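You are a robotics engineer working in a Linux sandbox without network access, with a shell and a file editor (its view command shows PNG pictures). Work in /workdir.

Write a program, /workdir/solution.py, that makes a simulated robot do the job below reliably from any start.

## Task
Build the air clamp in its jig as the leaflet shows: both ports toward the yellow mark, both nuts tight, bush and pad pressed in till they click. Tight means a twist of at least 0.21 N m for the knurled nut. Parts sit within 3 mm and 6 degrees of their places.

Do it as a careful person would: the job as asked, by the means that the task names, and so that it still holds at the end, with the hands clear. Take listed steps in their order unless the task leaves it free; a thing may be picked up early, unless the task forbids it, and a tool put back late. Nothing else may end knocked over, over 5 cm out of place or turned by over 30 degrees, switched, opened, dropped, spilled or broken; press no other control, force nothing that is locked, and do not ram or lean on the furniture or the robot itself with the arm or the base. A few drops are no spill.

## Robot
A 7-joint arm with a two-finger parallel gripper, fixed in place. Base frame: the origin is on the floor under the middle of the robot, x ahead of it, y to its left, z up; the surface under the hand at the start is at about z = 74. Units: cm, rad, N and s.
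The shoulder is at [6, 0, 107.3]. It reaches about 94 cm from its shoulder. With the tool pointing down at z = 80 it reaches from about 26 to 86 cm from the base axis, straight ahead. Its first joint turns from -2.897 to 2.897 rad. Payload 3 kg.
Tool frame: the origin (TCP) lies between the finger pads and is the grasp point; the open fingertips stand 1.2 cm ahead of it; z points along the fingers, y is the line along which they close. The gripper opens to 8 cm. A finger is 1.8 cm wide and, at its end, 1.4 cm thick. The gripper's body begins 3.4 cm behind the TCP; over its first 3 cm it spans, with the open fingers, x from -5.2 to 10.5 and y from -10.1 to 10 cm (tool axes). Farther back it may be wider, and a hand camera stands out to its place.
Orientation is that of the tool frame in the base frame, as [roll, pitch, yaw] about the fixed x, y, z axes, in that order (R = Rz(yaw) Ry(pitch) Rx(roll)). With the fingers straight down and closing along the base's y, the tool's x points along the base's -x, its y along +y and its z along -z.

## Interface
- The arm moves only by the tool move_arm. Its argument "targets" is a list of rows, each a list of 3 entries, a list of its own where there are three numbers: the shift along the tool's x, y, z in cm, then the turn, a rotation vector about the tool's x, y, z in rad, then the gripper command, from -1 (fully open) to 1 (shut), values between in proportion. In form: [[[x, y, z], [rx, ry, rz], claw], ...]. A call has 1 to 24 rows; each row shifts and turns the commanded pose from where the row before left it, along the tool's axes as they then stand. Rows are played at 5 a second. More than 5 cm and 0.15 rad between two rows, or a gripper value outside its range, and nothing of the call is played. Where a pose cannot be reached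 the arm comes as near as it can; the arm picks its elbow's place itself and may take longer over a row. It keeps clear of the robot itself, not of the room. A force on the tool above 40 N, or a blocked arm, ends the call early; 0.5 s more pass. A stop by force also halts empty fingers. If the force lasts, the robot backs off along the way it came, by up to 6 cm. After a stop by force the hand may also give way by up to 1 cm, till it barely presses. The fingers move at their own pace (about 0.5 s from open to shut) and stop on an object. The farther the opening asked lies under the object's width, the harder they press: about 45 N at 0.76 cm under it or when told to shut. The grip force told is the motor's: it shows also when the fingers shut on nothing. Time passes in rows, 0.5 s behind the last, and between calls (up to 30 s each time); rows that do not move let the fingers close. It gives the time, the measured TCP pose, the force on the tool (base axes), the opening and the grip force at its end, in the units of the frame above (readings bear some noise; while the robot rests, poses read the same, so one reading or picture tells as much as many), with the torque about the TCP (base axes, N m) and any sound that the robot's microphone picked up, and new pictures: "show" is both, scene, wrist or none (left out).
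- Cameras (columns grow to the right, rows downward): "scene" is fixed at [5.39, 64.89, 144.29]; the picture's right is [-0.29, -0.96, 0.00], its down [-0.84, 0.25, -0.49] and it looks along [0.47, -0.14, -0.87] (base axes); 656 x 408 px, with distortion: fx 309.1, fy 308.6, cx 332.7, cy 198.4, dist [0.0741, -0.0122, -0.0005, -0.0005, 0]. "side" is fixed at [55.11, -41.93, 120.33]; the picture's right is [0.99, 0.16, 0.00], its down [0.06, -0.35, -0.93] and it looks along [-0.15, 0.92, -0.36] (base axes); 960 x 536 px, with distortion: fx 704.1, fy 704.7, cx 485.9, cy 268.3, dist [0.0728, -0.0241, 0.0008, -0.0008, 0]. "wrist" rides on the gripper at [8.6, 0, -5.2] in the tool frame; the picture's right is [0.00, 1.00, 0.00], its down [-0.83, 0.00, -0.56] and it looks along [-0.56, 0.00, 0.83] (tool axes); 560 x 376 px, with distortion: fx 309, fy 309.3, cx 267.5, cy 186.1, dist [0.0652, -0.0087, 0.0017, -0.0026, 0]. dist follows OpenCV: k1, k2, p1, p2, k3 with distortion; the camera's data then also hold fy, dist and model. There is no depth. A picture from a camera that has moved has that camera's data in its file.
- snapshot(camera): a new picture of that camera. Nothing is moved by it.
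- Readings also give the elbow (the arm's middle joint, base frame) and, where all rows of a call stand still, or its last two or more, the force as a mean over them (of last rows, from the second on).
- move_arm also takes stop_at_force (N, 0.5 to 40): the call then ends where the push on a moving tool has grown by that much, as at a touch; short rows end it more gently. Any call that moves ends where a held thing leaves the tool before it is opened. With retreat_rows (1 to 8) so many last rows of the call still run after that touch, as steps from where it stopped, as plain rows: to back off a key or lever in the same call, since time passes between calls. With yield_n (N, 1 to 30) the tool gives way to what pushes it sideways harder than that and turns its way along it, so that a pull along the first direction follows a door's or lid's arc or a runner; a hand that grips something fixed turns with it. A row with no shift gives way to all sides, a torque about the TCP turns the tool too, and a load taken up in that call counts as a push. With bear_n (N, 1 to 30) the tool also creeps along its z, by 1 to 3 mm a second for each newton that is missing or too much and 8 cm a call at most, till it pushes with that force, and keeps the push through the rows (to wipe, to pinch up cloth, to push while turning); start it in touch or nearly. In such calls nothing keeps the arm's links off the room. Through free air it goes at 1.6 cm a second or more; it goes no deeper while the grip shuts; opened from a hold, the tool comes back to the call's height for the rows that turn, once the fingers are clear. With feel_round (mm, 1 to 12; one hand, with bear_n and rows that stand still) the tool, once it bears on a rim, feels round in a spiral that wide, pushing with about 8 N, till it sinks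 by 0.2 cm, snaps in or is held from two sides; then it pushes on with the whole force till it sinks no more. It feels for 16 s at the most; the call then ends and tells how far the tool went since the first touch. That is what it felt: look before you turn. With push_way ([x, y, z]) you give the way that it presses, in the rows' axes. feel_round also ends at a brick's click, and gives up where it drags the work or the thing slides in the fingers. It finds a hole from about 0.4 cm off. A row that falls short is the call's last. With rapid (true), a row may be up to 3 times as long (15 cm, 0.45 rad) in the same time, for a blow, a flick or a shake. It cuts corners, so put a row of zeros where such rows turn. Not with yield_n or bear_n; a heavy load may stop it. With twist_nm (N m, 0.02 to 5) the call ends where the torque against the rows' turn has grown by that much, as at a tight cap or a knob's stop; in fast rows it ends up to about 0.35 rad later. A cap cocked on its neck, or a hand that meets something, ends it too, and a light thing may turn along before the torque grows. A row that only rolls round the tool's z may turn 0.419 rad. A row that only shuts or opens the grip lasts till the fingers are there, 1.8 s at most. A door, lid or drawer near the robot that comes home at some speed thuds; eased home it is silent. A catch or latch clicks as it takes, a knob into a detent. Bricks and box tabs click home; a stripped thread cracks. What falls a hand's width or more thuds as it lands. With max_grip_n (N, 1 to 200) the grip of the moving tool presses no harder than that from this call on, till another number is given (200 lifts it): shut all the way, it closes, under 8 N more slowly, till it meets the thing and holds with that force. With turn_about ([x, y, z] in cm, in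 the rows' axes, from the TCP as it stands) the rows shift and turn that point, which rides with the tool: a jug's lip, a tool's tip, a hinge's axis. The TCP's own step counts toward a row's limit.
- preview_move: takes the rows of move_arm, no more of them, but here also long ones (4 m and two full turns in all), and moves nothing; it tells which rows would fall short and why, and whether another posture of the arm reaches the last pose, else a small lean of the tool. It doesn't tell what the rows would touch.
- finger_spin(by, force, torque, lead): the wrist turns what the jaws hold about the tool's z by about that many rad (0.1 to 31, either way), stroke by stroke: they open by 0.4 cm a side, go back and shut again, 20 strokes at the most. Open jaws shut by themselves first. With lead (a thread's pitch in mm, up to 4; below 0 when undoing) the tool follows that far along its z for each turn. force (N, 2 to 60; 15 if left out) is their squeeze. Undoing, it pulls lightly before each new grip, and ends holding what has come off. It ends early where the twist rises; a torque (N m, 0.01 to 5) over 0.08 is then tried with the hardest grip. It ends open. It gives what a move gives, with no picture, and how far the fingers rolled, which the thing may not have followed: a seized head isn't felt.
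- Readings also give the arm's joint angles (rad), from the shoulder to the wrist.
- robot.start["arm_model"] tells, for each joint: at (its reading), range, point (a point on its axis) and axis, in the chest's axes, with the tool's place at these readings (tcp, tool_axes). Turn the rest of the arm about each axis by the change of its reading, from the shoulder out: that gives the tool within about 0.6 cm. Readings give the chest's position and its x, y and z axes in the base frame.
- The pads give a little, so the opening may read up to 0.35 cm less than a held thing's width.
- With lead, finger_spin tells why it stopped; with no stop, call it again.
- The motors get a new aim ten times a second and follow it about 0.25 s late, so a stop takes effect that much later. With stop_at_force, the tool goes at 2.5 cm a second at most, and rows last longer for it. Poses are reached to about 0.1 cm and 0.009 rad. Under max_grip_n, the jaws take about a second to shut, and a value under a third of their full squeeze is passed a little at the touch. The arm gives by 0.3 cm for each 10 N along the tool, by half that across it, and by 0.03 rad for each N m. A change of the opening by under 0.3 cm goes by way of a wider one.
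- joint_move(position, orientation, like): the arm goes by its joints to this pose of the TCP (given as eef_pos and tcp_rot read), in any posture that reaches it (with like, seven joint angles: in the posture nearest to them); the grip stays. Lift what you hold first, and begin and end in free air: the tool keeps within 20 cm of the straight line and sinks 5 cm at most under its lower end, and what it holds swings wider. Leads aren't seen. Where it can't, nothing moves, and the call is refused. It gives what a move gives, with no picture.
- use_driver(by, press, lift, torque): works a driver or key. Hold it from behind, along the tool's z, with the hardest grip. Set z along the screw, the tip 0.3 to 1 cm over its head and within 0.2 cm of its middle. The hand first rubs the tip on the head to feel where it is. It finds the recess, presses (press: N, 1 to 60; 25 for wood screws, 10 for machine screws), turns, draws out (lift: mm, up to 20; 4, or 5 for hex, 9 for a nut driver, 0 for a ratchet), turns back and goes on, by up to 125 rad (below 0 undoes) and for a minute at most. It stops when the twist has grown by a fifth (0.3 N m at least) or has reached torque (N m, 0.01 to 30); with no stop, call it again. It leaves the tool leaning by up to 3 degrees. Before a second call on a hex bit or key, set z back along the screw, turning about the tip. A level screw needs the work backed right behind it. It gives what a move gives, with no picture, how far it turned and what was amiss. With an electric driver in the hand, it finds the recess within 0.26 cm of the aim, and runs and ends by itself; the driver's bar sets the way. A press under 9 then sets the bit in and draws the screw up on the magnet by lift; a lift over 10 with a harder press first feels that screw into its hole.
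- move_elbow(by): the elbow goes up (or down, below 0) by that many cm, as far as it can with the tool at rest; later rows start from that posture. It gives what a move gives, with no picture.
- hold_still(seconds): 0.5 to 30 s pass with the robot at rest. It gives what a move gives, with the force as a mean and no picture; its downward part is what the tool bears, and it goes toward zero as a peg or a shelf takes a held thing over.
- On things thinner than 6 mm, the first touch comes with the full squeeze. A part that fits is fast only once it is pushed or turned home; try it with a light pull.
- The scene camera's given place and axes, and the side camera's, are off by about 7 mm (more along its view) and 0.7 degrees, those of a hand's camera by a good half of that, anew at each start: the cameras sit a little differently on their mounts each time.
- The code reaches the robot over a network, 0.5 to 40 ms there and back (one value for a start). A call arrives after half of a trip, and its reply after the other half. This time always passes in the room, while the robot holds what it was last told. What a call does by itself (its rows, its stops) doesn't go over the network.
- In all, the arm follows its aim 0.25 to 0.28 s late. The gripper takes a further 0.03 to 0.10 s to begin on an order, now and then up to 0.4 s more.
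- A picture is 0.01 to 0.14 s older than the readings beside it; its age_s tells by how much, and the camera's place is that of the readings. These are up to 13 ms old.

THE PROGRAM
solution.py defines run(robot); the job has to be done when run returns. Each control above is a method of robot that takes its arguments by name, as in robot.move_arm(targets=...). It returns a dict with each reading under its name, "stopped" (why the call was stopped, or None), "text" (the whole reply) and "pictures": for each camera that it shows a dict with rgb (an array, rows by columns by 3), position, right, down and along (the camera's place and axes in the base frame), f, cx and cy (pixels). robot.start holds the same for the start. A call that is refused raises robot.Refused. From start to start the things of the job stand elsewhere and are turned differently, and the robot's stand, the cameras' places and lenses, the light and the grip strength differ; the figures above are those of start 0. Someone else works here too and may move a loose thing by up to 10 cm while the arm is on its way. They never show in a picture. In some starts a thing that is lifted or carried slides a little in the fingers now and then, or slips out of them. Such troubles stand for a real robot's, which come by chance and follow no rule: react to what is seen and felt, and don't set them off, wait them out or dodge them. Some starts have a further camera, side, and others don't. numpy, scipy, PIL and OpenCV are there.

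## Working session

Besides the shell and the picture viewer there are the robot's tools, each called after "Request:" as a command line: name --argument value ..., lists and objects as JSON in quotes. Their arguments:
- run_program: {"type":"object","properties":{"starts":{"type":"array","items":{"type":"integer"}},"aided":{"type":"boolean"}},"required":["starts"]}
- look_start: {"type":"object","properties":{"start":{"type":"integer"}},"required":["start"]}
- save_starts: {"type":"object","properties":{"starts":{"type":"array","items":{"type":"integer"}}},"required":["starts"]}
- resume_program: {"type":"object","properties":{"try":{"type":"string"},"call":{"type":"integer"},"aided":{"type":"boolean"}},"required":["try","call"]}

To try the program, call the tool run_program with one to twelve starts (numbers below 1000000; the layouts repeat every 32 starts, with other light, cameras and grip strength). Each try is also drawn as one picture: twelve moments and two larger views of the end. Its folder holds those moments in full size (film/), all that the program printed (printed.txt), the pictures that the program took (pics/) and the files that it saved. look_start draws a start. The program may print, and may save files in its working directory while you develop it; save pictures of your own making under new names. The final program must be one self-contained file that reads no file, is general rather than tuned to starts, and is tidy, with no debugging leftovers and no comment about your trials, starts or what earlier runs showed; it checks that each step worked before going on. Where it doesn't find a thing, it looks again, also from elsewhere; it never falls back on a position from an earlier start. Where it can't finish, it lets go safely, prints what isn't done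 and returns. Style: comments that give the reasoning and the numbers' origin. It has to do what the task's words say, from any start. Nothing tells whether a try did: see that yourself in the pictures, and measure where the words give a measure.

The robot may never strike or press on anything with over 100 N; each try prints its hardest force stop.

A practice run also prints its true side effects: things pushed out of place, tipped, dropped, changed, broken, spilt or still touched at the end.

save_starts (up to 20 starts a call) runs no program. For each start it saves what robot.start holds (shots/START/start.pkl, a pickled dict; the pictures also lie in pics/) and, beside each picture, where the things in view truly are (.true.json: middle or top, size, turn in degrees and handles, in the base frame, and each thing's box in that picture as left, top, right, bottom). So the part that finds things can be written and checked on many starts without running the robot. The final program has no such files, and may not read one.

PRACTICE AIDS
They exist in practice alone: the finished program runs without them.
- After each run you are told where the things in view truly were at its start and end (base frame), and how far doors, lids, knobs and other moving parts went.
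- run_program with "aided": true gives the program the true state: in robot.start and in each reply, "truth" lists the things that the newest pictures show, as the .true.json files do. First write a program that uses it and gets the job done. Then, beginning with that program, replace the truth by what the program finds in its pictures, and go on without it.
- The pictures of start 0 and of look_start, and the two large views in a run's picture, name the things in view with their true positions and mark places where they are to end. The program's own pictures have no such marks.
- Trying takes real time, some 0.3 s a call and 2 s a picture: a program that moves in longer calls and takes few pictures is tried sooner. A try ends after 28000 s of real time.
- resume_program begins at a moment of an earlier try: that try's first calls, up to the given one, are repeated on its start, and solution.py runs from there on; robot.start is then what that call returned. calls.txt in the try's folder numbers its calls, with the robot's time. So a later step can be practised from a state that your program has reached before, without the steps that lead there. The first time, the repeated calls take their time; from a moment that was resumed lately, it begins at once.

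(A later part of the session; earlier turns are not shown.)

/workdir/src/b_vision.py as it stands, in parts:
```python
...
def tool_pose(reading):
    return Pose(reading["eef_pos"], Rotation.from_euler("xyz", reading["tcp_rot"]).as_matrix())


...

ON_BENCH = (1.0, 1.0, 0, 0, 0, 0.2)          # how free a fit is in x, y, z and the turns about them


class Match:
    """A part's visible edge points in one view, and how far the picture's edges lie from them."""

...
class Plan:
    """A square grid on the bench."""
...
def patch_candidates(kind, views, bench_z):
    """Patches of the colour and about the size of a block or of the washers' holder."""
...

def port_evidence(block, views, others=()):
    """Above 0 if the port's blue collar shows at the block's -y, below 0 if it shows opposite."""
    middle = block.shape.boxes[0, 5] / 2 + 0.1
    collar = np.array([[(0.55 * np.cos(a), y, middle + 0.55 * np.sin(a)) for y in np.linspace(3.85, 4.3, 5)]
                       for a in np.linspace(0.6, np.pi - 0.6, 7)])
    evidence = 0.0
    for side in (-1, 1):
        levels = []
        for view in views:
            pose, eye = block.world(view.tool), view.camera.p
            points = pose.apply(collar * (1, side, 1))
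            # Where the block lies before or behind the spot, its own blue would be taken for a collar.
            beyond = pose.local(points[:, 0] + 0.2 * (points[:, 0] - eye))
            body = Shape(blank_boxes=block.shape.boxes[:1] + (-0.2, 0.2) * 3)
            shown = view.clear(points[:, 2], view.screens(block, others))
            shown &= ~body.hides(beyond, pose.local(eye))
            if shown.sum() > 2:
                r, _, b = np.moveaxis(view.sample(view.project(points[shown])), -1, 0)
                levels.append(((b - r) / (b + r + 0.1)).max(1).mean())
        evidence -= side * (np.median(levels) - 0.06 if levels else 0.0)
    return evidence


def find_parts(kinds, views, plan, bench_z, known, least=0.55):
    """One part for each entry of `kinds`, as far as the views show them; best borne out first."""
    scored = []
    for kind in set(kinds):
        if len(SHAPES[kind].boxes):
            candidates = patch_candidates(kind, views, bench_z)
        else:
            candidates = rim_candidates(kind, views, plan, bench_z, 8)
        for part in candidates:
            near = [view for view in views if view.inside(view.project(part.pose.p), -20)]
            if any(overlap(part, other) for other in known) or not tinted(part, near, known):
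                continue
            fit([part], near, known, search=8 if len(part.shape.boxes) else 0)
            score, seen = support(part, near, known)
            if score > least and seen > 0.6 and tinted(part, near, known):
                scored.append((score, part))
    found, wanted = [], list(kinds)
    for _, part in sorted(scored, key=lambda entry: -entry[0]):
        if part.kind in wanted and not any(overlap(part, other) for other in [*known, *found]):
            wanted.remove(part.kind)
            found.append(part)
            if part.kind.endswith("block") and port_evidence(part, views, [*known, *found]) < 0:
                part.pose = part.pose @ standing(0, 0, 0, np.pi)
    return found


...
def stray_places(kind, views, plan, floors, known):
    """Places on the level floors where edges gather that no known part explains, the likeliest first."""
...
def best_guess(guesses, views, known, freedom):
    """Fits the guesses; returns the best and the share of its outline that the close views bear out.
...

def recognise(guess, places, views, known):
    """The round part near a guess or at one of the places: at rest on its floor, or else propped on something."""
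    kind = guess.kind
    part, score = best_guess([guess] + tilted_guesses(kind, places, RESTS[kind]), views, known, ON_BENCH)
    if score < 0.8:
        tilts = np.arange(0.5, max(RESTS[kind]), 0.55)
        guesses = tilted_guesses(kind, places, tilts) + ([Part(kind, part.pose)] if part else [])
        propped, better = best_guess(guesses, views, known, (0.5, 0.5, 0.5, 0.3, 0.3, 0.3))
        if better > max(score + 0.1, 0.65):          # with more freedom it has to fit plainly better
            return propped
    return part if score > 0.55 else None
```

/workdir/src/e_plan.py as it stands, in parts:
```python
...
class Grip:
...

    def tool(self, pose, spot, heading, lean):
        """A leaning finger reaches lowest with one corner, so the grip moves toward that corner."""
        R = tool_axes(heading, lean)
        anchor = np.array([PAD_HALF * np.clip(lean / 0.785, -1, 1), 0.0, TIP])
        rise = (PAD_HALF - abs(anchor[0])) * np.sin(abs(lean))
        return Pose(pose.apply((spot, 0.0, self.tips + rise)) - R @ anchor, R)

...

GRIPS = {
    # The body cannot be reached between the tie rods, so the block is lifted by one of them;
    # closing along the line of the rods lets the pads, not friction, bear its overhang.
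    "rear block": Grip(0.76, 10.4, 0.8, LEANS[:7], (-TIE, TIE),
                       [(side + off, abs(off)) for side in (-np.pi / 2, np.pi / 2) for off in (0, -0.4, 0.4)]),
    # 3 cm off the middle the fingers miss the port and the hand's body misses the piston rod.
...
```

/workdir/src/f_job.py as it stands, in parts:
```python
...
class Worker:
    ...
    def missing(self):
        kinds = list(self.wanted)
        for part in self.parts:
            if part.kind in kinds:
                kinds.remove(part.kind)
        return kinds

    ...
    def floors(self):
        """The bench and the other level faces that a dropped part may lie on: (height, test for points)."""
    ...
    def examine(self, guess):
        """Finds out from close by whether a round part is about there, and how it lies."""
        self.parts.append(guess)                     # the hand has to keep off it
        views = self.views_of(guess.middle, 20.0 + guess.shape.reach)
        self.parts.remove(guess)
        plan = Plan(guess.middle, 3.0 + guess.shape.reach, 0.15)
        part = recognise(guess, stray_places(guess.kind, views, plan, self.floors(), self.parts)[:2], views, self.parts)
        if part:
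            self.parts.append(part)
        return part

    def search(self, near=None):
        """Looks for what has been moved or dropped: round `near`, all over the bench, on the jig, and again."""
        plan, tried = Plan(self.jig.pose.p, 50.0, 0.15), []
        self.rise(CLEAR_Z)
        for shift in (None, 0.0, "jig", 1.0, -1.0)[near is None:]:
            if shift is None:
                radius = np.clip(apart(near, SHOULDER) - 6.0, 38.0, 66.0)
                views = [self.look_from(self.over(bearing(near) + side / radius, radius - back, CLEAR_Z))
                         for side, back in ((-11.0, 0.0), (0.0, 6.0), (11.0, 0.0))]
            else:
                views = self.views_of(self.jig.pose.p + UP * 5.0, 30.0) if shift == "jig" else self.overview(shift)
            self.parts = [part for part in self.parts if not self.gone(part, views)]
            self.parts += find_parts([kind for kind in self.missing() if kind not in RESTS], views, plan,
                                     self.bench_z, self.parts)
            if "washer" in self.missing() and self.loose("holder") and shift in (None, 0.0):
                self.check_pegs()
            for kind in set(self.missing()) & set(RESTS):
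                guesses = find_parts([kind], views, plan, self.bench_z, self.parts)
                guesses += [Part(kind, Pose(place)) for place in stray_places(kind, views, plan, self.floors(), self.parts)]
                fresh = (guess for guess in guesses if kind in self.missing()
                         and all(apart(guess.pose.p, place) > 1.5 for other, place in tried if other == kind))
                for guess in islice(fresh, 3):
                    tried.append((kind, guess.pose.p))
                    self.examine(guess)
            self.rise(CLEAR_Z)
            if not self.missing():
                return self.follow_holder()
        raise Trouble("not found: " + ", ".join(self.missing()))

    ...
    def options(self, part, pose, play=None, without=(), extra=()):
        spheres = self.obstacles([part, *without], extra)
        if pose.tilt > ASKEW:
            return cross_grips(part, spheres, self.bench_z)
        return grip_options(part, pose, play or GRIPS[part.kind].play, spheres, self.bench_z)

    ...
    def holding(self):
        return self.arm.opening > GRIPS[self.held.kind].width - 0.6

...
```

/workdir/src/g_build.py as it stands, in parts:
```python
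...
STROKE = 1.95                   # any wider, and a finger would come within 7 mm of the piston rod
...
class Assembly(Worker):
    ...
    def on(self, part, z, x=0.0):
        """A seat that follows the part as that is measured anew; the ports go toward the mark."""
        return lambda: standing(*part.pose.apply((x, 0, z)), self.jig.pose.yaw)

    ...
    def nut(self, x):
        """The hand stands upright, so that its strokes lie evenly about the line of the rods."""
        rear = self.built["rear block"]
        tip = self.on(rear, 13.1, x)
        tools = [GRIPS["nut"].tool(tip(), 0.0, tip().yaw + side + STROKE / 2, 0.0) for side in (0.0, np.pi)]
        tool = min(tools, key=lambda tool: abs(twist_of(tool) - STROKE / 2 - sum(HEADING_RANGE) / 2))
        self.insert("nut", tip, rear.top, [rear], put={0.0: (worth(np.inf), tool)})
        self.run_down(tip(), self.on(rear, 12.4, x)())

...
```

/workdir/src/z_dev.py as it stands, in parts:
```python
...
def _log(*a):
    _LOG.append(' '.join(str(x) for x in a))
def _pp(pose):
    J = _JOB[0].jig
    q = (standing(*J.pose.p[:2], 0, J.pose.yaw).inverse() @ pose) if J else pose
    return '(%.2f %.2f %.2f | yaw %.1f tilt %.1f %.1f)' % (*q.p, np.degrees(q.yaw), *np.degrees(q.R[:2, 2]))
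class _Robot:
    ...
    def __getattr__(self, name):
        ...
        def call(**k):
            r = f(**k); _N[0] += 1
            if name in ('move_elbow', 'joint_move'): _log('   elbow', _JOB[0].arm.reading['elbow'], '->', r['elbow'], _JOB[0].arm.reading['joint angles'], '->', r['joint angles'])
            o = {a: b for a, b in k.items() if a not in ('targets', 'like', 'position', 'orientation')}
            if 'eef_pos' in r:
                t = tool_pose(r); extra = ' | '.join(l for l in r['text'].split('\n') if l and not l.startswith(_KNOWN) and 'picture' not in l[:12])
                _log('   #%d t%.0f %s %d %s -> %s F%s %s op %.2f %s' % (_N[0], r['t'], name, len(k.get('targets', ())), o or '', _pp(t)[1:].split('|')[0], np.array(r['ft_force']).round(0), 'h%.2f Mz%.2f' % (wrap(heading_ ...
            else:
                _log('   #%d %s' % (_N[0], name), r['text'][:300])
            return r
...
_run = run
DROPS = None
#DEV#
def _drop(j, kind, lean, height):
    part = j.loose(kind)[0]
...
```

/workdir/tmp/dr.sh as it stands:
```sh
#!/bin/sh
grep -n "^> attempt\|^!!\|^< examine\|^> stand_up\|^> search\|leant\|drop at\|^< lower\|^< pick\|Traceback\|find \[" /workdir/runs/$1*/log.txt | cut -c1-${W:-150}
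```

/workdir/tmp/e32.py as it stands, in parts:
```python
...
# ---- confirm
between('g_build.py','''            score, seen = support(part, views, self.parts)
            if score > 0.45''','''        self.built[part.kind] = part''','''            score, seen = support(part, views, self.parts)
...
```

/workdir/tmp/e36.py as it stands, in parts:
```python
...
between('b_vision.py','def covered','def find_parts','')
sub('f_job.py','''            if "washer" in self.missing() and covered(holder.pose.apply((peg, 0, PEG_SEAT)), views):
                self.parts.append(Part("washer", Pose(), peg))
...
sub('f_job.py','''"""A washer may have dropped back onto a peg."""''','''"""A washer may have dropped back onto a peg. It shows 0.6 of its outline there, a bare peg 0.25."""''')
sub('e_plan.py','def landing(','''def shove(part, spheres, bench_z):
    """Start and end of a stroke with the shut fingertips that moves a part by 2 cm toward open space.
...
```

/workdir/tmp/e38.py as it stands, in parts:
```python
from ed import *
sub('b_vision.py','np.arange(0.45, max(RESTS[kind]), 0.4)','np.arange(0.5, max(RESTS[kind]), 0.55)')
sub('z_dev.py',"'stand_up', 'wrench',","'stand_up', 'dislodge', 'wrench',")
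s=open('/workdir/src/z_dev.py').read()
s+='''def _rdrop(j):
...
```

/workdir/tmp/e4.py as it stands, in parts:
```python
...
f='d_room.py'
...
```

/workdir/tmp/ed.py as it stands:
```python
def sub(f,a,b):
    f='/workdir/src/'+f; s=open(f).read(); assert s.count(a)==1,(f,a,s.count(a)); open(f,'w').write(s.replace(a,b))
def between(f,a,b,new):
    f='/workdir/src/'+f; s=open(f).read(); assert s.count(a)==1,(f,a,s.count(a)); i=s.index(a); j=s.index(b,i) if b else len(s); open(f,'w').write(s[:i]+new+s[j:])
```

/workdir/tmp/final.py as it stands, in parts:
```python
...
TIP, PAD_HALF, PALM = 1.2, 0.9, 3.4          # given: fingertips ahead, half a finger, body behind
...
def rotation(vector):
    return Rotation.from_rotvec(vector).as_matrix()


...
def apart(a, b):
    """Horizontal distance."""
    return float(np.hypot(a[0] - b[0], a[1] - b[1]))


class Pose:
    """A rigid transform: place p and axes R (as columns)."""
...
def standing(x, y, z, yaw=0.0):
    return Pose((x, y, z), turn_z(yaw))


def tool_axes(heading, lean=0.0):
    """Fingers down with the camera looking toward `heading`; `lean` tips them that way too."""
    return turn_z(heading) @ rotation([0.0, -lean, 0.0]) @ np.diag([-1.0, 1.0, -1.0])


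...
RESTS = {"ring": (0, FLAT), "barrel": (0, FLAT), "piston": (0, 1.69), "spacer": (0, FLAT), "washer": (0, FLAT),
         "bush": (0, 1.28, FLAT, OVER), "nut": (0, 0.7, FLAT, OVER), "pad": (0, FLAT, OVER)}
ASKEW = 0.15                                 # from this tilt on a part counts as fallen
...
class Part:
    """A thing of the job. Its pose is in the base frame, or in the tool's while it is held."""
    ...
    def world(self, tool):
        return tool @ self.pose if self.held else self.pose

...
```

```bash
cd /workdir; awk '/> attempt ring/,0' runs/029_start34/log.txt | cut -c1-210 | head -120 | tail -90
```

```text
   #43 t124 move_arm 3  -> -0.01 -0.30 80.60  F[ 1. -1. -0.]  op 2.85  aim[-0.1   0.06 -0.08]
< line_up held (-0.00 -0.00 78.97 | yaw -140.1 tilt 0.1 0.3) 
   #44 t126 move_arm 3  -> -0.13 1.05 80.52  F[ 1. -0. -1.]  op 2.85  aim[ 0.01  0.12 -0.  ]
   #45 t132 move_arm 4  -> -0.04 1.05 80.51  F[ 0. -0.  1.]  op 3.02  aim[-0.07  0.12  0.01]
   #46 t132 move_arm 2  -> -0.06 1.14 84.44  F[ 0. -0. -5.]  op 3.02  aim[-0.05  0.03  0.08]
> recover 
> empty_hand 
   #47 t134 move_arm 3  -> -0.08 1.17 84.44  F[-0.  0. -4.]  op 3.02  aim[-0.03 -0.01  0.08]
> search 
   #48 t136 move_arm 8  -> -0.16 1.17 103.85  F[ 0. -0. -4.]  op 3.02  aim[ 0.05 -0.    0.14]
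   #49 t137 move_arm 3  -> -0.01 1.13 108.83  F[-0.  0. -4.]  op 3.02  aim[-0.1   0.04  0.16]
   elbow [19.37, 12.39, 134.17] -> [8.34, 2.3, 139.8] [0.96, 0.365, -0.499, 1.658, -2.251, -0.447, -0.899] -> [0.691, -0.154, 0.002, 2.199, 0.002, 1.1, 0.003]
   #50 t141 joint_move 0  -> -1.68 -15.99 108.88  F[ 0. -1. -4.] h1.47 Mz0.00 op 3.02  aim[ 1.56 17.15  0.11]
   #51 t143 move_arm 8 {'show': 'wrist'} -> 10.29 -6.80 104.09  F[ 0. -1. -3.]  op 3.02  aim[-0.1  -0.03 -0.1 ]
   #52 t145 move_arm 7 {'show': 'wrist'} -> -1.27 -10.84 104.12  F[-0. -0. -4.]  op 3.02  aim[ 0.09  0.03 -0.13]
   #53 t147 move_arm 7 {'show': 'wrist'} -> -11.61 -4.78 103.89  F[-1. -1. -4.]  op 3.02  aim[ 0.01 -0.03  0.1 ]
      find [] -> []
      find ['ring'] -> []
> examine ring 
   #54 t150 move_arm 2  -> -11.62 -4.77 103.91  F[-0.  0. -4.]  op 3.02  aim[ 0.01 -0.02  0.01]
   #55 t154 move_arm 13  -> -1.53 3.19 94.06  F[-0.  1. -4.]  op 3.05  aim[ 0.02 -0.08 -0.07]
   #56 t156 move_arm 7 {'show': 'wrist'} -> -1.45 3.19 88.36  F[-0.  0. -3.]  op 3.05  aim[-0.06 -0.07  0.02]
   #57 t158 move_arm 3  -> -1.36 3.10 92.40  F[ 1.  0. -4.]  op 3.05  aim[-0.11  0.07 -0.02]
   #58 t163 move_arm 19  -> 3.98 1.75 92.37  F[-0. -1. -3.]  op 3.05  aim[-0.05  0.02  0.01]
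   #59 t165 move_arm 6 {'show': 'wrist'} -> 3.80 1.91 88.31  F[ 0.  0. -5.]  op 3.05  aim[ 0.13 -0.15  0.07]
   #60 t167 move_arm 3  -> 3.85 1.84 92.33  F[-0. -1. -4.]  op 3.05  aim[-0.    0.03  0.05]
   #61 t173 move_arm 19  -> 3.38 7.31 92.38  F[-1.  0. -4.]  op 3.05  aim[ 0.07  0.04 -0.  ]
   #62 t175 move_arm 6 {'show': 'wrist'} -> 3.46 7.25 88.41  F[-0.  1. -4.]  op 3.05  aim[-0.01  0.1  -0.03]
< examine ('ring', '(2.03 3.96 76.49 | yaw 90.6 tilt -0.6 57.3)', 'tilt 1.57 az 0.80') v29
   #63 t183 move_arm 7  -> 3.68 7.12 103.87  F[ 0. -1. -5.]  op 3.05  aim[-0.22  0.16  0.12]
> stand_up ring 
> make_room ring 
< make_room  
> pick ring 
   #64 t187 move_arm 2  -> 3.68 7.15 103.87  F[-1.  2. -5.]  op 3.05  aim[-0.22  0.14  0.12]
   #65 t189 move_arm 6  -> 2.14 4.54 93.95  F[ 0.  0. -3.]  op 3.05  aim[-0.11 -0.05  0.04]
   #66 t191 move_arm 10 {'show': 'wrist'} -> 2.04 4.46 84.02  F[-0.  1. -4.]  op 3.05  aim[-0.02  0.03  0.  ]
      fit v30/1 ring (2.02 3.99 76.49 | yaw 91.6 tilt -1.6 57.3) d[0.02 0.03 0.  ] sup 0.98/0.97 
   #67 t194 move_arm 20 {'stop_at_force': 6.0, 'show': 'wrist'} -> 2.06 4.55 79.46  F[-0.  0. -4.]  op 3.05 stopped in row 12: the force on the tool changed by as much as was asked; the commanded pose now lies 
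!! pick the arm touched something on its way to the ring
!! stand_up the arm touched something on its way to the ring
!! recover the arm touched something on its way to the ring
> recover 
> empty_hand 
   #68 t195 move_arm 3  -> 2.09 4.55 79.48  F[ 0. -0. -4.]  op 3.05  aim[-0.07 -0.04 -0.02]
> search 
   #69 t198 move_arm 10  -> 2.05 4.64 103.98  F[-1. -0. -5.]  op 3.05  aim[-0.03 -0.13  0.01]
   #70 t203 move_arm 24  -> 9.96 -1.58 104.07  F[ 0. -0. -4.]  op 3.05  aim[-0.06  0.05 -0.08]
   #71 t206 move_arm 12 {'show': 'wrist'} -> 12.16 -3.69 104.03  F[ 0. -0. -4.]  op 3.05  aim[-0.03  0.07 -0.04]
   #72 t208 move_arm 7 {'show': 'wrist'} -> 0.76 -7.38 103.93  F[-0.  1. -5.]  op 3.05  aim[-0.1   0.01  0.06]
   #73 t210 move_arm 7 {'show': 'wrist'} -> -9.83 -1.13 104.01  F[-0. -0. -4.]  op 3.05  aim[ 0.21  0.09 -0.02]
      find [] -> []
   #74 t211 move_arm 1  -> -9.83 -1.13 104.03  F[-0.  0. -5.]  op 3.05  aim[ 0.06  0.03 -0.03]
> stand_up ring 
> make_room ring 
< make_room  
> pick ring 
   #75 t214 move_arm 2  -> -9.83 -1.13 104.02  F[ 0.  1. -4.]  op 3.05  aim[ 0.06  0.03 -0.02]
   #76 t220 move_arm 24  -> -0.02 3.89 95.80  F[ 0.  0. -4.]  op 3.05  aim[-0.11 -0.17 -0.11]
   #77 t222 move_arm 7  -> 2.07 4.76 94.12  F[-1.  0. -4.]  op 3.05  aim[-0.06 -0.23 -0.13]
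   #78 t224 move_arm 10 {'show': 'wrist'} -> 2.03 4.70 84.06  F[-0.  1. -4.]  op 3.05  aim[-0.02 -0.17 -0.04]
      fit v34/1 ring (2.03 3.95 76.49 | yaw 90.6 tilt -0.6 57.3) d[-0.02 -0.04  0.  ] sup 0.90/0.97 
   #79 t227 move_arm 21 {'stop_at_force': 6.0, 'show': 'wrist'} -> 2.14 4.65 79.40  F[ 1. -0. -3.]  op 3.05 stopped in row 13: the force on the tool changed by as much as was asked; the commanded pose now lies 
!! pick the arm touched something on its way to the ring
!! stand_up the arm touched something on its way to the ring
!! recover the arm touched something on its way to the ring
> recover 
> empty_hand 
   #80 t228 move_arm 3  -> 2.03 4.67 79.45  F[ 0.  1. -2.]  op 3.05  aim[-0.   -0.13 -0.05]
> search 
   #81 t231 move_arm 10  -> 1.98 4.57 103.90  F[ 0. -0. -4.]  op 3.05  aim[ 0.05 -0.02  0.09]
   #82 t236 move_arm 24  -> 10.02 -1.31 103.76  F[ 0. -0. -4.]  op 3.05  aim[-0.07 -0.13  0.23]
   #83 t239 move_arm 12 {'show': 'wrist'} -> 12.33 -3.48 103.83  F[-0.  1. -4.]  op 3.05  aim[-0.15 -0.05  0.16]
   #84 t241 move_arm 7 {'show': 'wrist'} -> 0.76 -7.39 103.93  F[-0. -0. -4.]  op 3.05  aim[-0.04  0.13  0.06]
   #85 t243 move_arm 7 {'show': 'wrist'} -> -9.55 -1.03 103.85  F[-0. -1. -5.]  op 3.05  aim[-0.01  0.1   0.14]
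      find [] -> []
   #86 t244 move_arm 1  -> -9.53 -0.92 103.98  F[ 0. -0. -4.]  op 3.05  aim[-0.02 -0.08  0.01]
> stand_up ring 
> make_room ring 
< make_room  
> pick ring 
   #87 t247 move_arm 2  -> -9.53 -0.92 103.96  F[ 0.  0. -5.]  op 3.05  aim[-0.02 -0.08  0.03]
   #88 t252 move_arm 24  -> -0.07 3.86 95.86  F[-0.  0. -4.]  op 3.05  aim[ 0.   -0.16 -0.18]
   #89 t254 move_arm 7  -> 2.01 4.69 94.15  F[-0. -0. -4.]  op 3.05  aim[ 0.02 -0.21 -0.16]
   #90 t257 move_arm 10 {'show': 'wrist'} -> 2.01 4.59 84.15  F[ 1.  1. -4.]  op 3.05  aim[ 0.02 -0.11 -0.13]
      fit v38/1 ring (2.03 3.98 76.49 | yaw 91.6 tilt -1.6 57.3) d[0.01 0.02 0.  ] sup 0.93/0.97 
   #91 t260 move_arm 21 {'stop_at_force': 6.0, 'show': 'wrist'} -> 1.99 4.61 79.30  F[-1.  0. -4.]  op 3.05 stopped in row 13: the force on the tool changed by as much as was asked; the commanded pose now lies 
!! pick the arm touched something on its way to the ring
!! stand_up the arm touched something on its way to the ring
!! recover the arm touched something on its way to the ring
```

View /workdir/runs/029_start34/film.png

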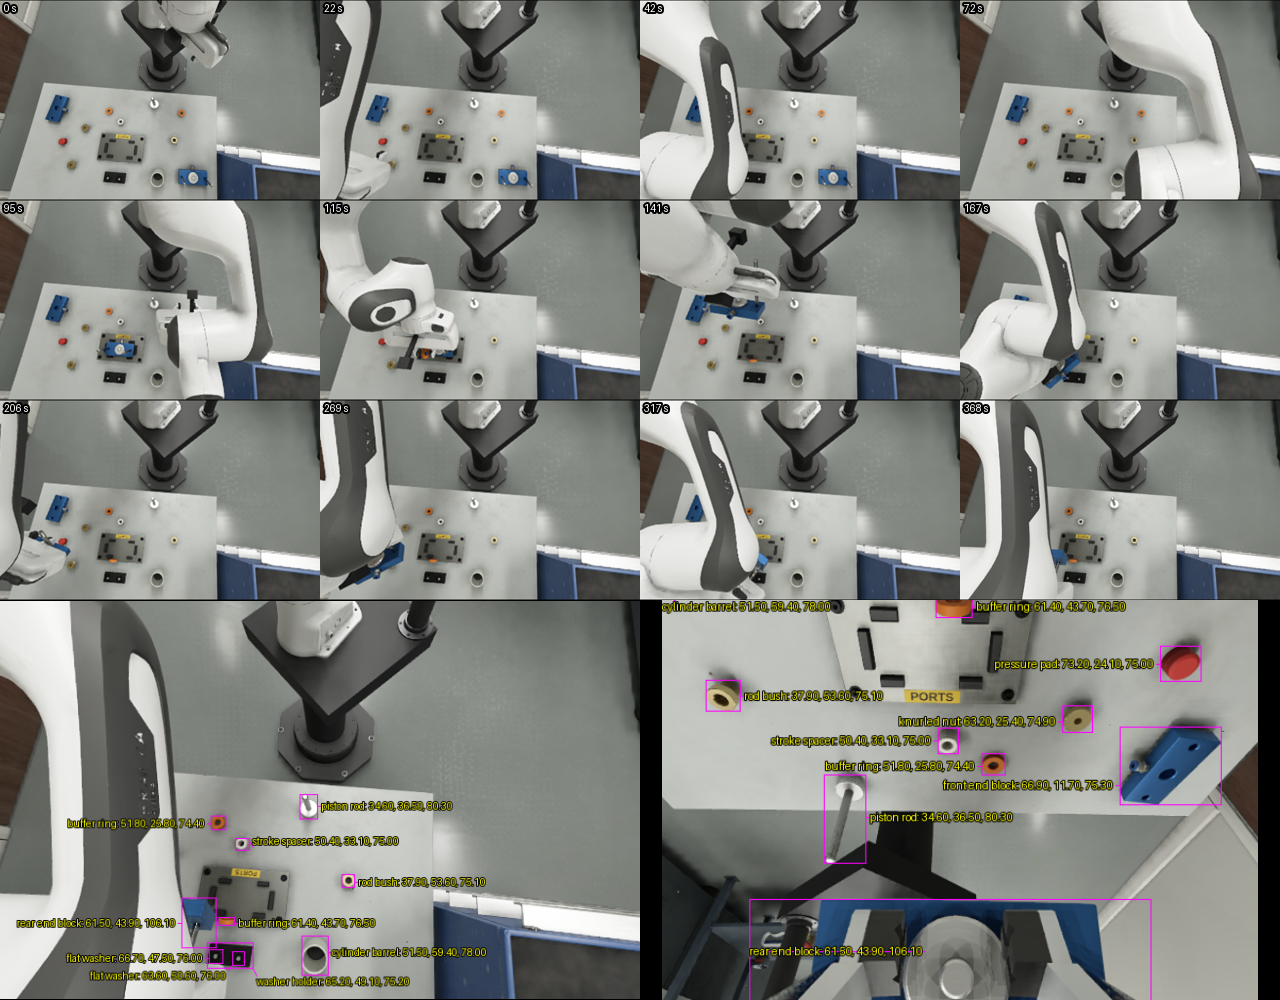

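```bash
cd /workdir; sed -i 's/\^> stand_up/^> stand_up\\|^> dislodge/' tmp/dr.sh; for s in 65 44 49; do echo == $s; W=150 tmp/dr.sh 029_start$s; done; grep -n "op 3.0[0-9]" runs/029_start40/log.txt | head -3 | cut -c1-200;  awk '/> attempt rear/,/> recover/' runs/029_start49/log.txt | cut -c1-200
```

```text
== 65
18:> attempt rear @14
35:< pick held (-27.62 2.12 76.91 | yaw -166.9 tilt -0.3 0.2) 
49:< lower held (-0.01 0.06 75.01 | yaw 0.2 tilt 0.1 -0.1) True
55:> attempt ring @30
69:< pick held (10.50 -20.42 76.95 | yaw 45.2 tilt 0.0 -0.0) 
91:> search 
99:      find [] -> []
100:      find ['ring'] -> []
111:< examine ('ring', '(0.69 3.06 76.26 | yaw 96.9 tilt -0.5 48.0)', 'tilt 0.99 az 0.79') v29
113:> stand_up ring 
129:< pick held (0.71 3.05 79.32 | yaw 96.2 tilt -0.1 48.2) 
138:< lower held (18.56 -11.31 74.31 | yaw 62.6 tilt 6.4 10.7) True
152:< examine ('ring', '(18.67 -11.17 74.01 | yaw 45.2 tilt 0.0 0.0)', 'tilt 0.00 az 0.00') v36
167:< pick held (-17.17 -8.86 76.85 | yaw 44.5 tilt 0.1 -0.0) 
187:< lower held (0.10 -0.07 77.64 | yaw -160.3 tilt -0.1 0.1) True
== 44
18:> attempt rear @14
34:< pick held (-20.89 -19.61 76.91 | yaw 135.0 tilt 0.1 0.1) 
49:< lower held (-0.02 -0.04 74.99 | yaw -0.1 tilt 0.1 0.1) True
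55:> attempt ring @31
70:< pick held (3.01 -14.04 76.96 | yaw 44.0 tilt -0.0 -0.1) 
79:< lower held (25.38 -12.13 74.00 | yaw 19.7 tilt 0.1 -0.5) True
99:< pick held (-25.23 8.71 76.97 | yaw 48.2 tilt 0.1 -0.0) 
122:> search 
130:      find [] -> []
131:      find ['ring'] -> []
142:< examine ('ring', '(0.14 3.08 76.21 | yaw 97.4 tilt -0.3 45.6)', 'tilt 0.92 az 0.79') v33
144:> stand_up ring 
159:< pick held (0.16 2.95 79.22 | yaw 97.5 tilt -2.3 47.6) 
169:< lower held (-24.45 -14.92 74.06 | yaw -37.6 tilt -0.3 0.2) True
185:< examine ('ring', '(-24.48 -14.88 74.00 | yaw 138.4 tilt 0.0 0.0)', 'tilt 0.00 az 0.00') v40
200:< pick held (-24.53 -14.95 76.88 | yaw 138.6 tilt -0.0 0.1) 
220:< lower held (0.09 0.05 77.95 | yaw 150.3 tilt 0.0 0.1) True
239:< lower held (0.12 -0.06 77.60 | yaw 150.3 tilt -0.0 -0.1) True
== 49
18:> attempt rear @14
30:!! pick the rear block slipped out
34:> search 
39:      find ['rear block'] -> [('rear block', '(-16.19 5.39 74.01 | yaw 107.2 tilt 0.0 0.0)')]
54:< pick held (-16.21 5.37 77.03 | yaw 107.0 tilt 0.4 0.1) 
72:< lower held (0.00 -0.01 75.05 | yaw 0.3 tilt 0.2 0.0) True
78:> attempt ring @44
92:< pick held (20.31 -12.84 76.97 | yaw 43.4 tilt 0.0 0.0) 
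114:> search 
119:      find [] -> []
120:      find ['ring'] -> [('ring', '(-1.64 -7.70 74.01 | yaw 45.0 tilt 0.0 0.0)')]
131:< examine ('ring', '(-1.63 -7.67 74.01 | yaw 45.5 tilt 0.0 0.0)', 'tilt 0.00 az 0.00') v35
148:< pick held (-1.62 -7.65 77.01 | yaw 45.5 tilt -0.0 0.0) 
159:< lower held (12.60 -14.70 74.01 | yaw 88.0 tilt 0.0 0.0) False
173:!! pick the ring slipped out
177:> search 
182:      find [] -> []
183:      find ['ring'] -> [('ring', '(12.60 -14.73 74.01 | yaw 44.9 tilt 0.0 0.0)')]
194:< examine ('ring', '(12.58 -14.72 74.01 | yaw 44.9 tilt 0.0 0.0)', 'tilt 0.00 az 0.00') v48
212:< pick held (12.61 -14.74 76.95 | yaw 44.9 tilt -0.0 -0.0) 
216:!! line_up stopped on the way: stopped in row 8: the held thing left the tool; the commanded pose is now the measured one
232:!! confirm the ring is not in its place
236:> search 
242:      find [] -> []
243:      find ['ring'] -> [('ring', '(-24.35 21.19 74.01 | yaw 44.9 tilt 0.0 0.0)')]
254:< examine ('ring', '(-24.45 21.21 74.01 | yaw 44.8 tilt 0.0 0.0)', 'tilt 0.00 az 0.00') v60
275:< pick held (-24.51 10.77 77.01 | yaw 44.2 tilt -0.1 -0.1) 
284:< lower held (12.65 -14.54 74.03 | yaw 117.4 tilt 0.1 -0.3) True
299:< pick held (12.67 -14.52 76.95 | yaw 78.4 tilt 0.0 -0.1) 
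317:< lower held (-0.02 0.11 77.74 | yaw 100.6 tilt -0.0 0.1) True
103:   #54 t136 move_arm 4  -> 0.06 0.95 81.54  F[-0.  0. -2.]  op 3.03  aim[ 0.02 -0.09 -0.01]
104:   #55 t137 move_arm 2  -> -0.08 1.01 85.52  F[-0. -0. -4.]  op 3.03  aim[ 0.15 -0.15  0.01]
107:   #56 t138 move_arm 3  -> -0.11 1.01 85.60  F[ 0.  0. -4.]  op 3.03  aim[ 0.18 -0.15 -0.07]
> attempt rear @14
> make_room rear block 0.25 
< make_room  
> pick rear block 
   #15 t53 move_arm 2  -> 3.57 7.77 94.80  F[ 1.  0. -0.]  op 8.00  aim[0.   0.01 0.02]
   #16 t55 move_arm 9  -> -17.36 9.25 93.97  F[ 1. -1.  1.]  op 2.34  aim[-0.01 -0.09  0.04]
   #17 t56 move_arm 4 {'show': 'wrist'} -> -17.37 9.26 92.62  F[-0.  1. -0.]  op 2.34  aim[-0.01 -0.1  -0.01]
      fit v13/1 rear block (-16.04 4.95 74.01 | yaw 106.4 tilt 0.0 0.0) d[ 0.03 -0.03  0.  ] sup 0.80/1.00 
   #18 t61 move_arm 21 {'stop_at_force': 6.0, 'show': 'wrist'} -> -17.38 9.20 85.65  F[-0.  0.  0.]  op 2.34  aim[ 0.09 -0.03 -0.04]
      fit v14/2 rear block (-16.08 4.96 74.01 | yaw 106.8 tilt 0.0 0.0) d[-0.02  0.03  0.  ] sup 0.75/0.86 
   #19 t63 move_arm 3  -> -17.39 9.21 85.66  F[ 0.  1. -0.]  op 0.76  aim[ 0.1  -0.03 -0.05]
   #20 t65 move_arm 7 {'show': 'wrist'} -> -17.38 9.23 88.67  F[ 0.  0. -1.]  op 0.00  aim[ 0.09 -0.06 -0.06]
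!! pick the rear block slipped out
> recover 
```

```bash
cd /workdir; sed -n 160,176p runs/029_start49/log.txt | cut -c1-200; sed -n 196,234p runs/029_start49/log.txt | cut -c1-220; grep -h "^!!" runs/*_start49/log.txt | cut -c1-100 | sort | uniq -c
```

```text
> let_go 0.50 
   #87 t221 move_arm 2  -> 12.63 -14.72 75.24  F[ 1. -1.  3.]  op 4.06  aim[-0.05 -0.02 -0.02]
   #88 t225 move_arm 17 {'stop_at_force': 10.0, 'show': 'wrist'} -> 12.63 -14.72 80.10  F[-0. -0.  0.]  op 4.05  aim[-0.04 -0.03  0.12]
> pick ring 
   #89 t228 move_arm 3  -> 12.58 -14.73 84.49  F[ 0. -0. -0.]  op 4.05  aim[-0.   -0.01  0.11]
   #90 t231 move_arm 14  -> 12.77 -14.36 84.53  F[-0.  1. -0.]  op 4.05  aim[-0.06 -0.06  0.07]
   #91 t233 move_arm 5 {'show': 'wrist'} -> 12.71 -14.41 82.53  F[-1. -1. -0.]  op 4.05  aim[ 0.   -0.01  0.07]
      fit v40/1 ring (12.61 -14.74 74.01 | yaw 77.7 tilt 0.0 0.0) d[-0.01 -0.04  0.  ] sup 0.84/1.00 
   #92 t237 move_arm 20 {'stop_at_force': 6.0, 'show': 'wrist'} -> 12.74 -14.38 75.63  F[-0.  0. -0.]  op 4.05  aim[-0.01 -0.07 -0.03]
      fit v41/2 ring (12.62 -14.72 74.01 | yaw 78.2 tilt 0.0 0.0) d[0.01 0.01 0.  ] sup 0.95/0.90 
   #93 t238 move_arm 3  -> 12.74 -14.38 75.63  F[ 0.  1. -0.]  op 2.82  aim[-0.01 -0.07 -0.03]
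   #94 t241 move_arm 7 {'show': 'wrist'} -> 12.75 -14.41 78.59  F[ 0. -0. -0.]  op 0.00 stopped in row 7: the held thing left the tool; the commanded pose is now the measured one 
   #95 t242 move_arm 3 {'show': 'wrist'} -> 12.75 -14.41 78.59  F[ 0. -0. -0.]  op 0.00  aim[0. 0. 0.]
!! pick the ring slipped out
> recover 
> empty_hand 
   #96 t243 move_arm 3  -> 12.75 -14.41 78.59  F[-0. -1.  0.]  op 0.00  aim[0. 0. 0.]
> make_room ring 0.25 
< make_room  
> pick ring 
   #111 t281 move_arm 2  -> 15.14 -11.65 103.95  F[-0.  0.  0.]  op 8.00  aim[0.   0.04 0.06]
   #112 t286 move_arm 24  -> 12.60 -14.26 94.29  F[ 0. -1. -0.]  op 4.00  aim[ 0.03 -0.05  0.04]
   #113 t287 move_arm 2  -> 12.54 -14.39 94.05  F[-1. -1. -0.]  op 4.00  aim[ 0.01 -0.02 -0.04]
   elbow [10.49, 23.37, 129.66] -> [17.44, 14.36, 134.14] [-1.449, -0.684, 1.993, 1.998, 0.244, 1.674, -0.583] -> [-2.058, -0.36, 2.69, 2.007, -0.061, 1.635, -0.264]
   #114 t289 move_elbow 0 {'by': 20.0} -> 12.55 -14.40 93.96  F[-1.  1.  0.] h1.66 Mz0.01 op 4.00 out of reach, approached as far as the arm can: row 1 aim[ 0.   -0.01  0.05]
   #115 t292 move_arm 11 {'show': 'wrist'} -> 12.63 -14.36 82.61  F[-1.  0.  0.]  op 4.00  aim[-0.08 -0.05 -0.01]
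      fit v49/1 ring (12.60 -14.70 74.01 | yaw 45.0 tilt 0.0 0.0) d[ 0.02 -0.    0.  ] sup 0.89/1.00 
   #116 t296 move_arm 21 {'stop_at_force': 6.0, 'show': 'wrist'} -> 12.58 -14.38 75.57  F[-0.  0.  0.]  op 4.00  aim[-0.01 -0.02  0.03]
      fit v50/2 ring (12.59 -14.69 74.01 | yaw 44.9 tilt 0.0 0.0) d[0.   0.01 0.  ] sup 0.91/0.89 
   #117 t298 move_arm 3  -> 12.59 -14.39 75.56  F[-0.  0.  0.]  op 2.81  aim[-0.02 -0.01  0.04]
   #118 t300 move_arm 7 {'show': 'wrist'} -> 12.58 -14.43 78.50  F[1. 1. 0.]  op 2.81  aim[-0.01  0.03  0.1 ]
      fit v51/1 ring (12.59 -14.66 76.80 | yaw 44.8 tilt 0.2 -3.5) d[-0.15 -0.02  0.05] sup 1.00/0.70 hand [-1.12  0.01  1.3 ]
      fit v51/1 ring (12.61 -14.74 76.95 | yaw 44.9 tilt -0.0 -0.0) d[ 0.01 -0.03  0.01] sup 0.92/0.72 hand [-0.96 -0.    1.26]
< pick held (12.61 -14.74 76.95 | yaw 44.9 tilt -0.0 -0.0) 
> line_up 78.23 
   #119 t302 move_arm 7  -> 12.58 -14.55 92.76  F[ 1. -1. -1.]  op 2.81  aim[-0.01  0.16  0.02]
   #120 t304 move_arm 8  -> 0.08 0.34 92.71  F[ 0. -1. -0.]  op 0.02 heard: thud | stopped in row 8: the held thing left the tool; the commanded pose is now the measured one 
!! line_up stopped on the way: stopped in row 8: the held thing left the tool; the commanded pose is now the measured one
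> let_go 0.20 
   #121 t305 move_arm 2  -> 0.09 0.34 92.71  F[-0. -0. -0.]  op 3.37  aim[-0.01  0.01  0.  ]
   #122 t309 move_arm 17 {'stop_at_force': 10.0, 'show': 'wrist'} -> 0.03 0.34 97.76  F[-0. -0.  0.]  op 3.37  aim[ 0.05  0.01 -0.05]
> confirm ring 
      fit v52/1 ring (0.10 0.04 77.63 | yaw -0.0 tilt 0.0 0.0) d[ 0.02 -0.03 -0.  ] sup 0.22/0.82 
   #123 t310 move_arm 2  -> 0.03 0.34 97.75  F[-0. -0.  0.]  op 3.37  aim[ 0.05  0.01 -0.04]
   #124 t313 move_arm 9  -> -0.77 0.24 96.63  F[-0.  0.  1.]  op 3.37  aim[ 0.    0.05 -0.05]
   elbow [10.93, 19.76, 132.96] -> [12.61, 18.3, 133.47] [-1.52, -0.469, 2.358, 1.834, 0.106, 1.3, -0.658] -> [-1.686, -0.412, 2.552, 1.834, 0.01, 1.297, -0.588]
   #125 t314 move_elbow 0 {'by': 20.0} -> -0.76 0.26 96.64  F[ 0. -0.  0.] h2.24 Mz-0.01 op 3.37 out of reach, approached as far as the arm can: row 1 aim[-0.01  0.03 -0.06]
   #126 t315 move_arm 4 {'show': 'wrist'} -> -0.77 0.26 96.62  F[ 0.  0. -0.]  op 3.37  aim[ 0.    0.04 -0.04]
      fit v53/2 ring (0.23 0.05 77.63 | yaw -0.0 tilt 0.0 0.0) d[ 0.1  -0.08  0.  ] sup 0.23/0.91 
   #127 t316 move_arm 2  -> -0.77 0.26 96.62  F[ 1. -1.  0.]  op 3.37  aim[ 0.    0.01 -0.01]
   #128 t320 move_arm 16  -> 0.03 -0.84 96.61  F[ 1. -0.  1.]  op 3.37  aim[-0.03  0.02 -0.03]
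   #129 t321 move_arm 4 {'show': 'wrist'} -> 0.00 -0.84 96.60  F[ 1.  0. -0.]  op 3.37  aim[-0.01  0.02 -0.02]
      fit v54/3 ring (0.29 0.04 77.63 | yaw -0.0 tilt 0.0 0.0) d[ 0.04 -0.05 -0.  ] sup 0.36/0.89 
!! confirm the ring is not in its place
> recover 
> empty_hand 
      1 !! confirm the ring is not in its place
      1 !! line_up stopped on the way: stopped in row 8: the held thing left the tool; the commanded pose is
      1 !! pick the rear block slipped out
      1 !! pick the ring slipped out
```

```bash
cd /workdir/tmp; cat > e39.py <<'E'
from ed import *
# grips in the part's own axes, so that a tilted block is taken squarely
between('e_plan.py','    def tool(self, pose, spot, heading, lean)','GRIPS = {','''    def tool(self, spot, turn, lean):
        """In the part's axes. A leaning finger reaches lowest with one corner, so the grip moves toward that."""
        R = tool_axes(turn, lean)
        anchor = np.array([PAD_HALF * np.clip(lean / 0.785, -1, 1), 0.0, TIP])
        rise = (PAD_HALF - abs(anchor[0])) * np.sin(abs(lean))
        return Pose((spot, 0.0, self.tips + rise) - R @ anchor, R)

    def ways(self, pose):
        """Each way to hold the part: what stays the same while it is carried, the tool, a cost."""
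        for lean, spot in product(self.leans, self.spots):
            for turn, cost in self.turns or [(k * np.pi / 18, 0.0) for k in range(36)]:
                yield (lean, spot, turn) if self.turns else lean, pose @ self.tool(spot, turn, lean), cost + 0.8 * abs(lean)


''')
sub('g_build.py','GRIPS["nut"].tool(tip(), 0.0, tip().yaw + side + STROKE / 2, 0.0)','tip() @ GRIPS["nut"].tool(0.0, side + STROKE / 2, 0.0)')
sub('f_job.py','''        if pose.tilt > ASKEW:
            return cross_grips''','''        if pose.tilt > ASKEW and part.kind in RESTS:
            return cross_grips''')
sub('b_vision.py','''            if part.kind.endswith("block") and port_evidence(part, views, [*known, *found]) < 0:
                part.pose = part.pose @ standing(0, 0, 0, np.pi)
''','''            if part.kind.endswith("block"):
                find_port(part, views, [*known, *found])
''')
sub('b_vision.py','''def port_evidence(block, views, others=()):
    """Above 0 if the port's blue collar shows at the block's -y, below 0 if it shows opposite."""''','''def find_port(block, views, others):
    """Turns the block's pose round if the port's blue collar shows more at its +y than at its -y."""''')
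sub('b_vision.py','''    return evidence
''','''    if evidence < 0:
        block.pose = block.pose @ standing(0, 0, 0, np.pi)
''')
sub('b_vision.py','''def recognise(guess, places, views, known):
    """The round part near a guess or at one of the places: at rest on its floor, or else propped on something."""
''','''def recognise_block(guess, views, known):
    """The block near a guess, if it lies about the right way up on whatever it has landed on."""
    tilts = [(0, 0, 0), (0.35, 0, 0), (-0.35, 0, 0), (0, 0.2, 0), (0, -0.2, 0)]
    guesses = [Part(guess.kind, patch.pose @ Pose(R=rotation(tilt))) for rise in (0.5, 1.7)
               for patch in patch_candidates(guess.kind, views, guess.pose.p[2] + rise)
               for tilt in tilts if apart(patch.pose.p, guess.pose.p) < 6.0]
    block, score = best_guess(guesses, views, known, PROPPED)
    if score < 0.6:
        return None
    find_port(block, views, known)
    return block


def recognise(guess, places, views, known):
    """The round part near a guess or at one of the places: at rest on its floor, or else propped on something."""
''')
sub('b_vision.py','best_guess(guesses, views, known, (0.5, 0.5, 0.5, 0.3, 0.3, 0.3))','best_guess(guesses, views, known, PROPPED)')
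sub('b_vision.py','''turns about them


class Match''','''turns about them
PROPPED = (0.5, 0.5, 0.5, 0.3, 0.3, 0.3)


class Match''')
sub('f_job.py','''whether a round part is about there''','''whether a part is about there''')
sub('f_job.py','''        plan = Plan(guess.middle, 3.0 + guess.shape.reach, 0.15)
        part = recognise(guess, stray_places(guess.kind, views, plan, self.floors(), self.parts)[:2], views, self.parts)
''','''        if guess.kind in RESTS:
            plan = Plan(guess.middle, 3.0 + guess.shape.reach, 0.15)
            places = stray_places(guess.kind, views, plan, self.floors(), self.parts)
            part = recognise(guess, places[:2], views, self.parts)
        else:
            part = recognise_block(guess, views, self.parts)
''')
sub('f_job.py','for kind in set(self.missing()) & set(RESTS):','for kind in [kind for kind in GRIPS if kind in self.missing()]:')
s=open('/workdir/src/z_dev.py').read()
s=s.replace('''            r = f(**k); _N[0] += 1
''','''            r = _slip(f, k) if name == 'move_arm' and SLIPS else f(**k); _N[0] += 1
''').replace('DROPS = None\n','DROPS = None\nSLIPS = None; SEED = 0; _SL = dict(part=None, row=None, done=set(), rng=None)\n')
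s+='''def _slip(f, k):
    j = _JOB[0]; part = j.held
    if part is None or not j.holding():
        _SL['part'] = None
        return f(**k)
    if _SL['rng'] is None: _SL['rng'] = np.random.default_rng(int(j.jig.pose.p[0] * 1e4) + SEED)
    if part is not _SL['part']:
        _SL['part'] = part; key = (_STATES[-1][0], part.kind); rng = _SL['rng']
        _SL['row'] = int(rng.uniform(5, 50)) if key not in _SL['done'] and rng.random() < SLIPS.get(part.kind, SLIPS.get('*', 0)) else None
        _SL['done'].add(key)
    rows = k['targets']
    if _SL['row'] is None: return f(**k)
    if _SL['row'] >= len(rows):
        _SL['row'] -= len(rows)
        return f(**k)
    n = _SL['row']; _SL['row'] = None
    claw = float(1 - (GRIPS[part.kind].width + 0.5) / 4)
    rows = rows[:n] + [[a, b, claw] for a, b, c in (rows[n:] + [[[0, 0, 0], [0, 0, 0], 0]] * 2)[:2]]
    rows = (rows + [[[0, 0, 0], [0, 0, 0], claw]] * 2)
    f(targets=rows[:24]); r = f(targets=[[[0, 0, 0], [0, 0, 0], claw]] * 3); r = f(targets=[[[0, 0, 0], [0, 0, 0], 1.0]] * 4)
    _log('   drop at', part.kind, _pp(part.world(tool_pose(r))), 'op %.2f' % r['opening'])
    return dict(r, stopped='the held thing left the tool (test)')
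'''
open('/workdir/src/z_dev.py','w').write(s)
E
python3 e39.py; cd ..; ./mk.sh "SLIPS={'rear block':1.0}; Assembly.steps = lambda self: [('rear', self.rear_block)]"; cd tmp; python3 t34.py | cut -c1-150
```

```text
024_start48 (19, 20, 21) places [[59.3, 48.0, 74.8], [60.3, 43.8, 74.8]] -> middle [58.75 48.44 74.99] tilt 0.00 floor 74.79 sup 0.72/0.73 options 7 b
024_start52 (22, 23, 24) places [[58.2, 39.2, 75.0], [58.7, 41.9, 74.0]] -> middle [58.32 41.5  74.71] tilt 0.55 floor 73.94 sup 0.78/0.97 options 7 b
024_start58 (22, 23, 24) places [[51.9, 56.1, 74.0], [50.9, 55.4, 74.8]] -> middle [51.45 55.74 74.87] tilt 0.67 floor 74.00 sup 0.88/0.98 options 1 b
024_start44 (38, 39, 40) places [[53.6, 50.4, 75.0], [56.6, 52.9, 74.0]] -> middle [56.66 53.52 74.66] tilt 0.45 floor 73.98 sup 0.79/1.00 options 15 
024_start44 (22, 23, 24) places [[64.2, 60.3, 74.0], [63.8, 56.0, 74.8]] -> middle [64.19 60.36 74.2 ] tilt 0.00 floor 74.00 sup 0.92/1.00 options 3 b
026_start65 (23, 24, 25) places [[54.9, 36.7, 77.0]] -> middle [55.45 36.33 78.06] tilt 0.39 floor 77.12 sup 0.94/0.97 options 0 best [] 6.8s
024_start52 (25, 26, 27) places [[40.5, 33.0, 74.0]] ->  2.8s
026_start65 (32, 33, 34) places [[44.8, 52.9, 74.0], [54.1, 44.6, 74.0]] -> middle [46.84 53.62 76.35] tilt 1.57 floor 74.02 sup 0.86/1.00 options 8 b
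```

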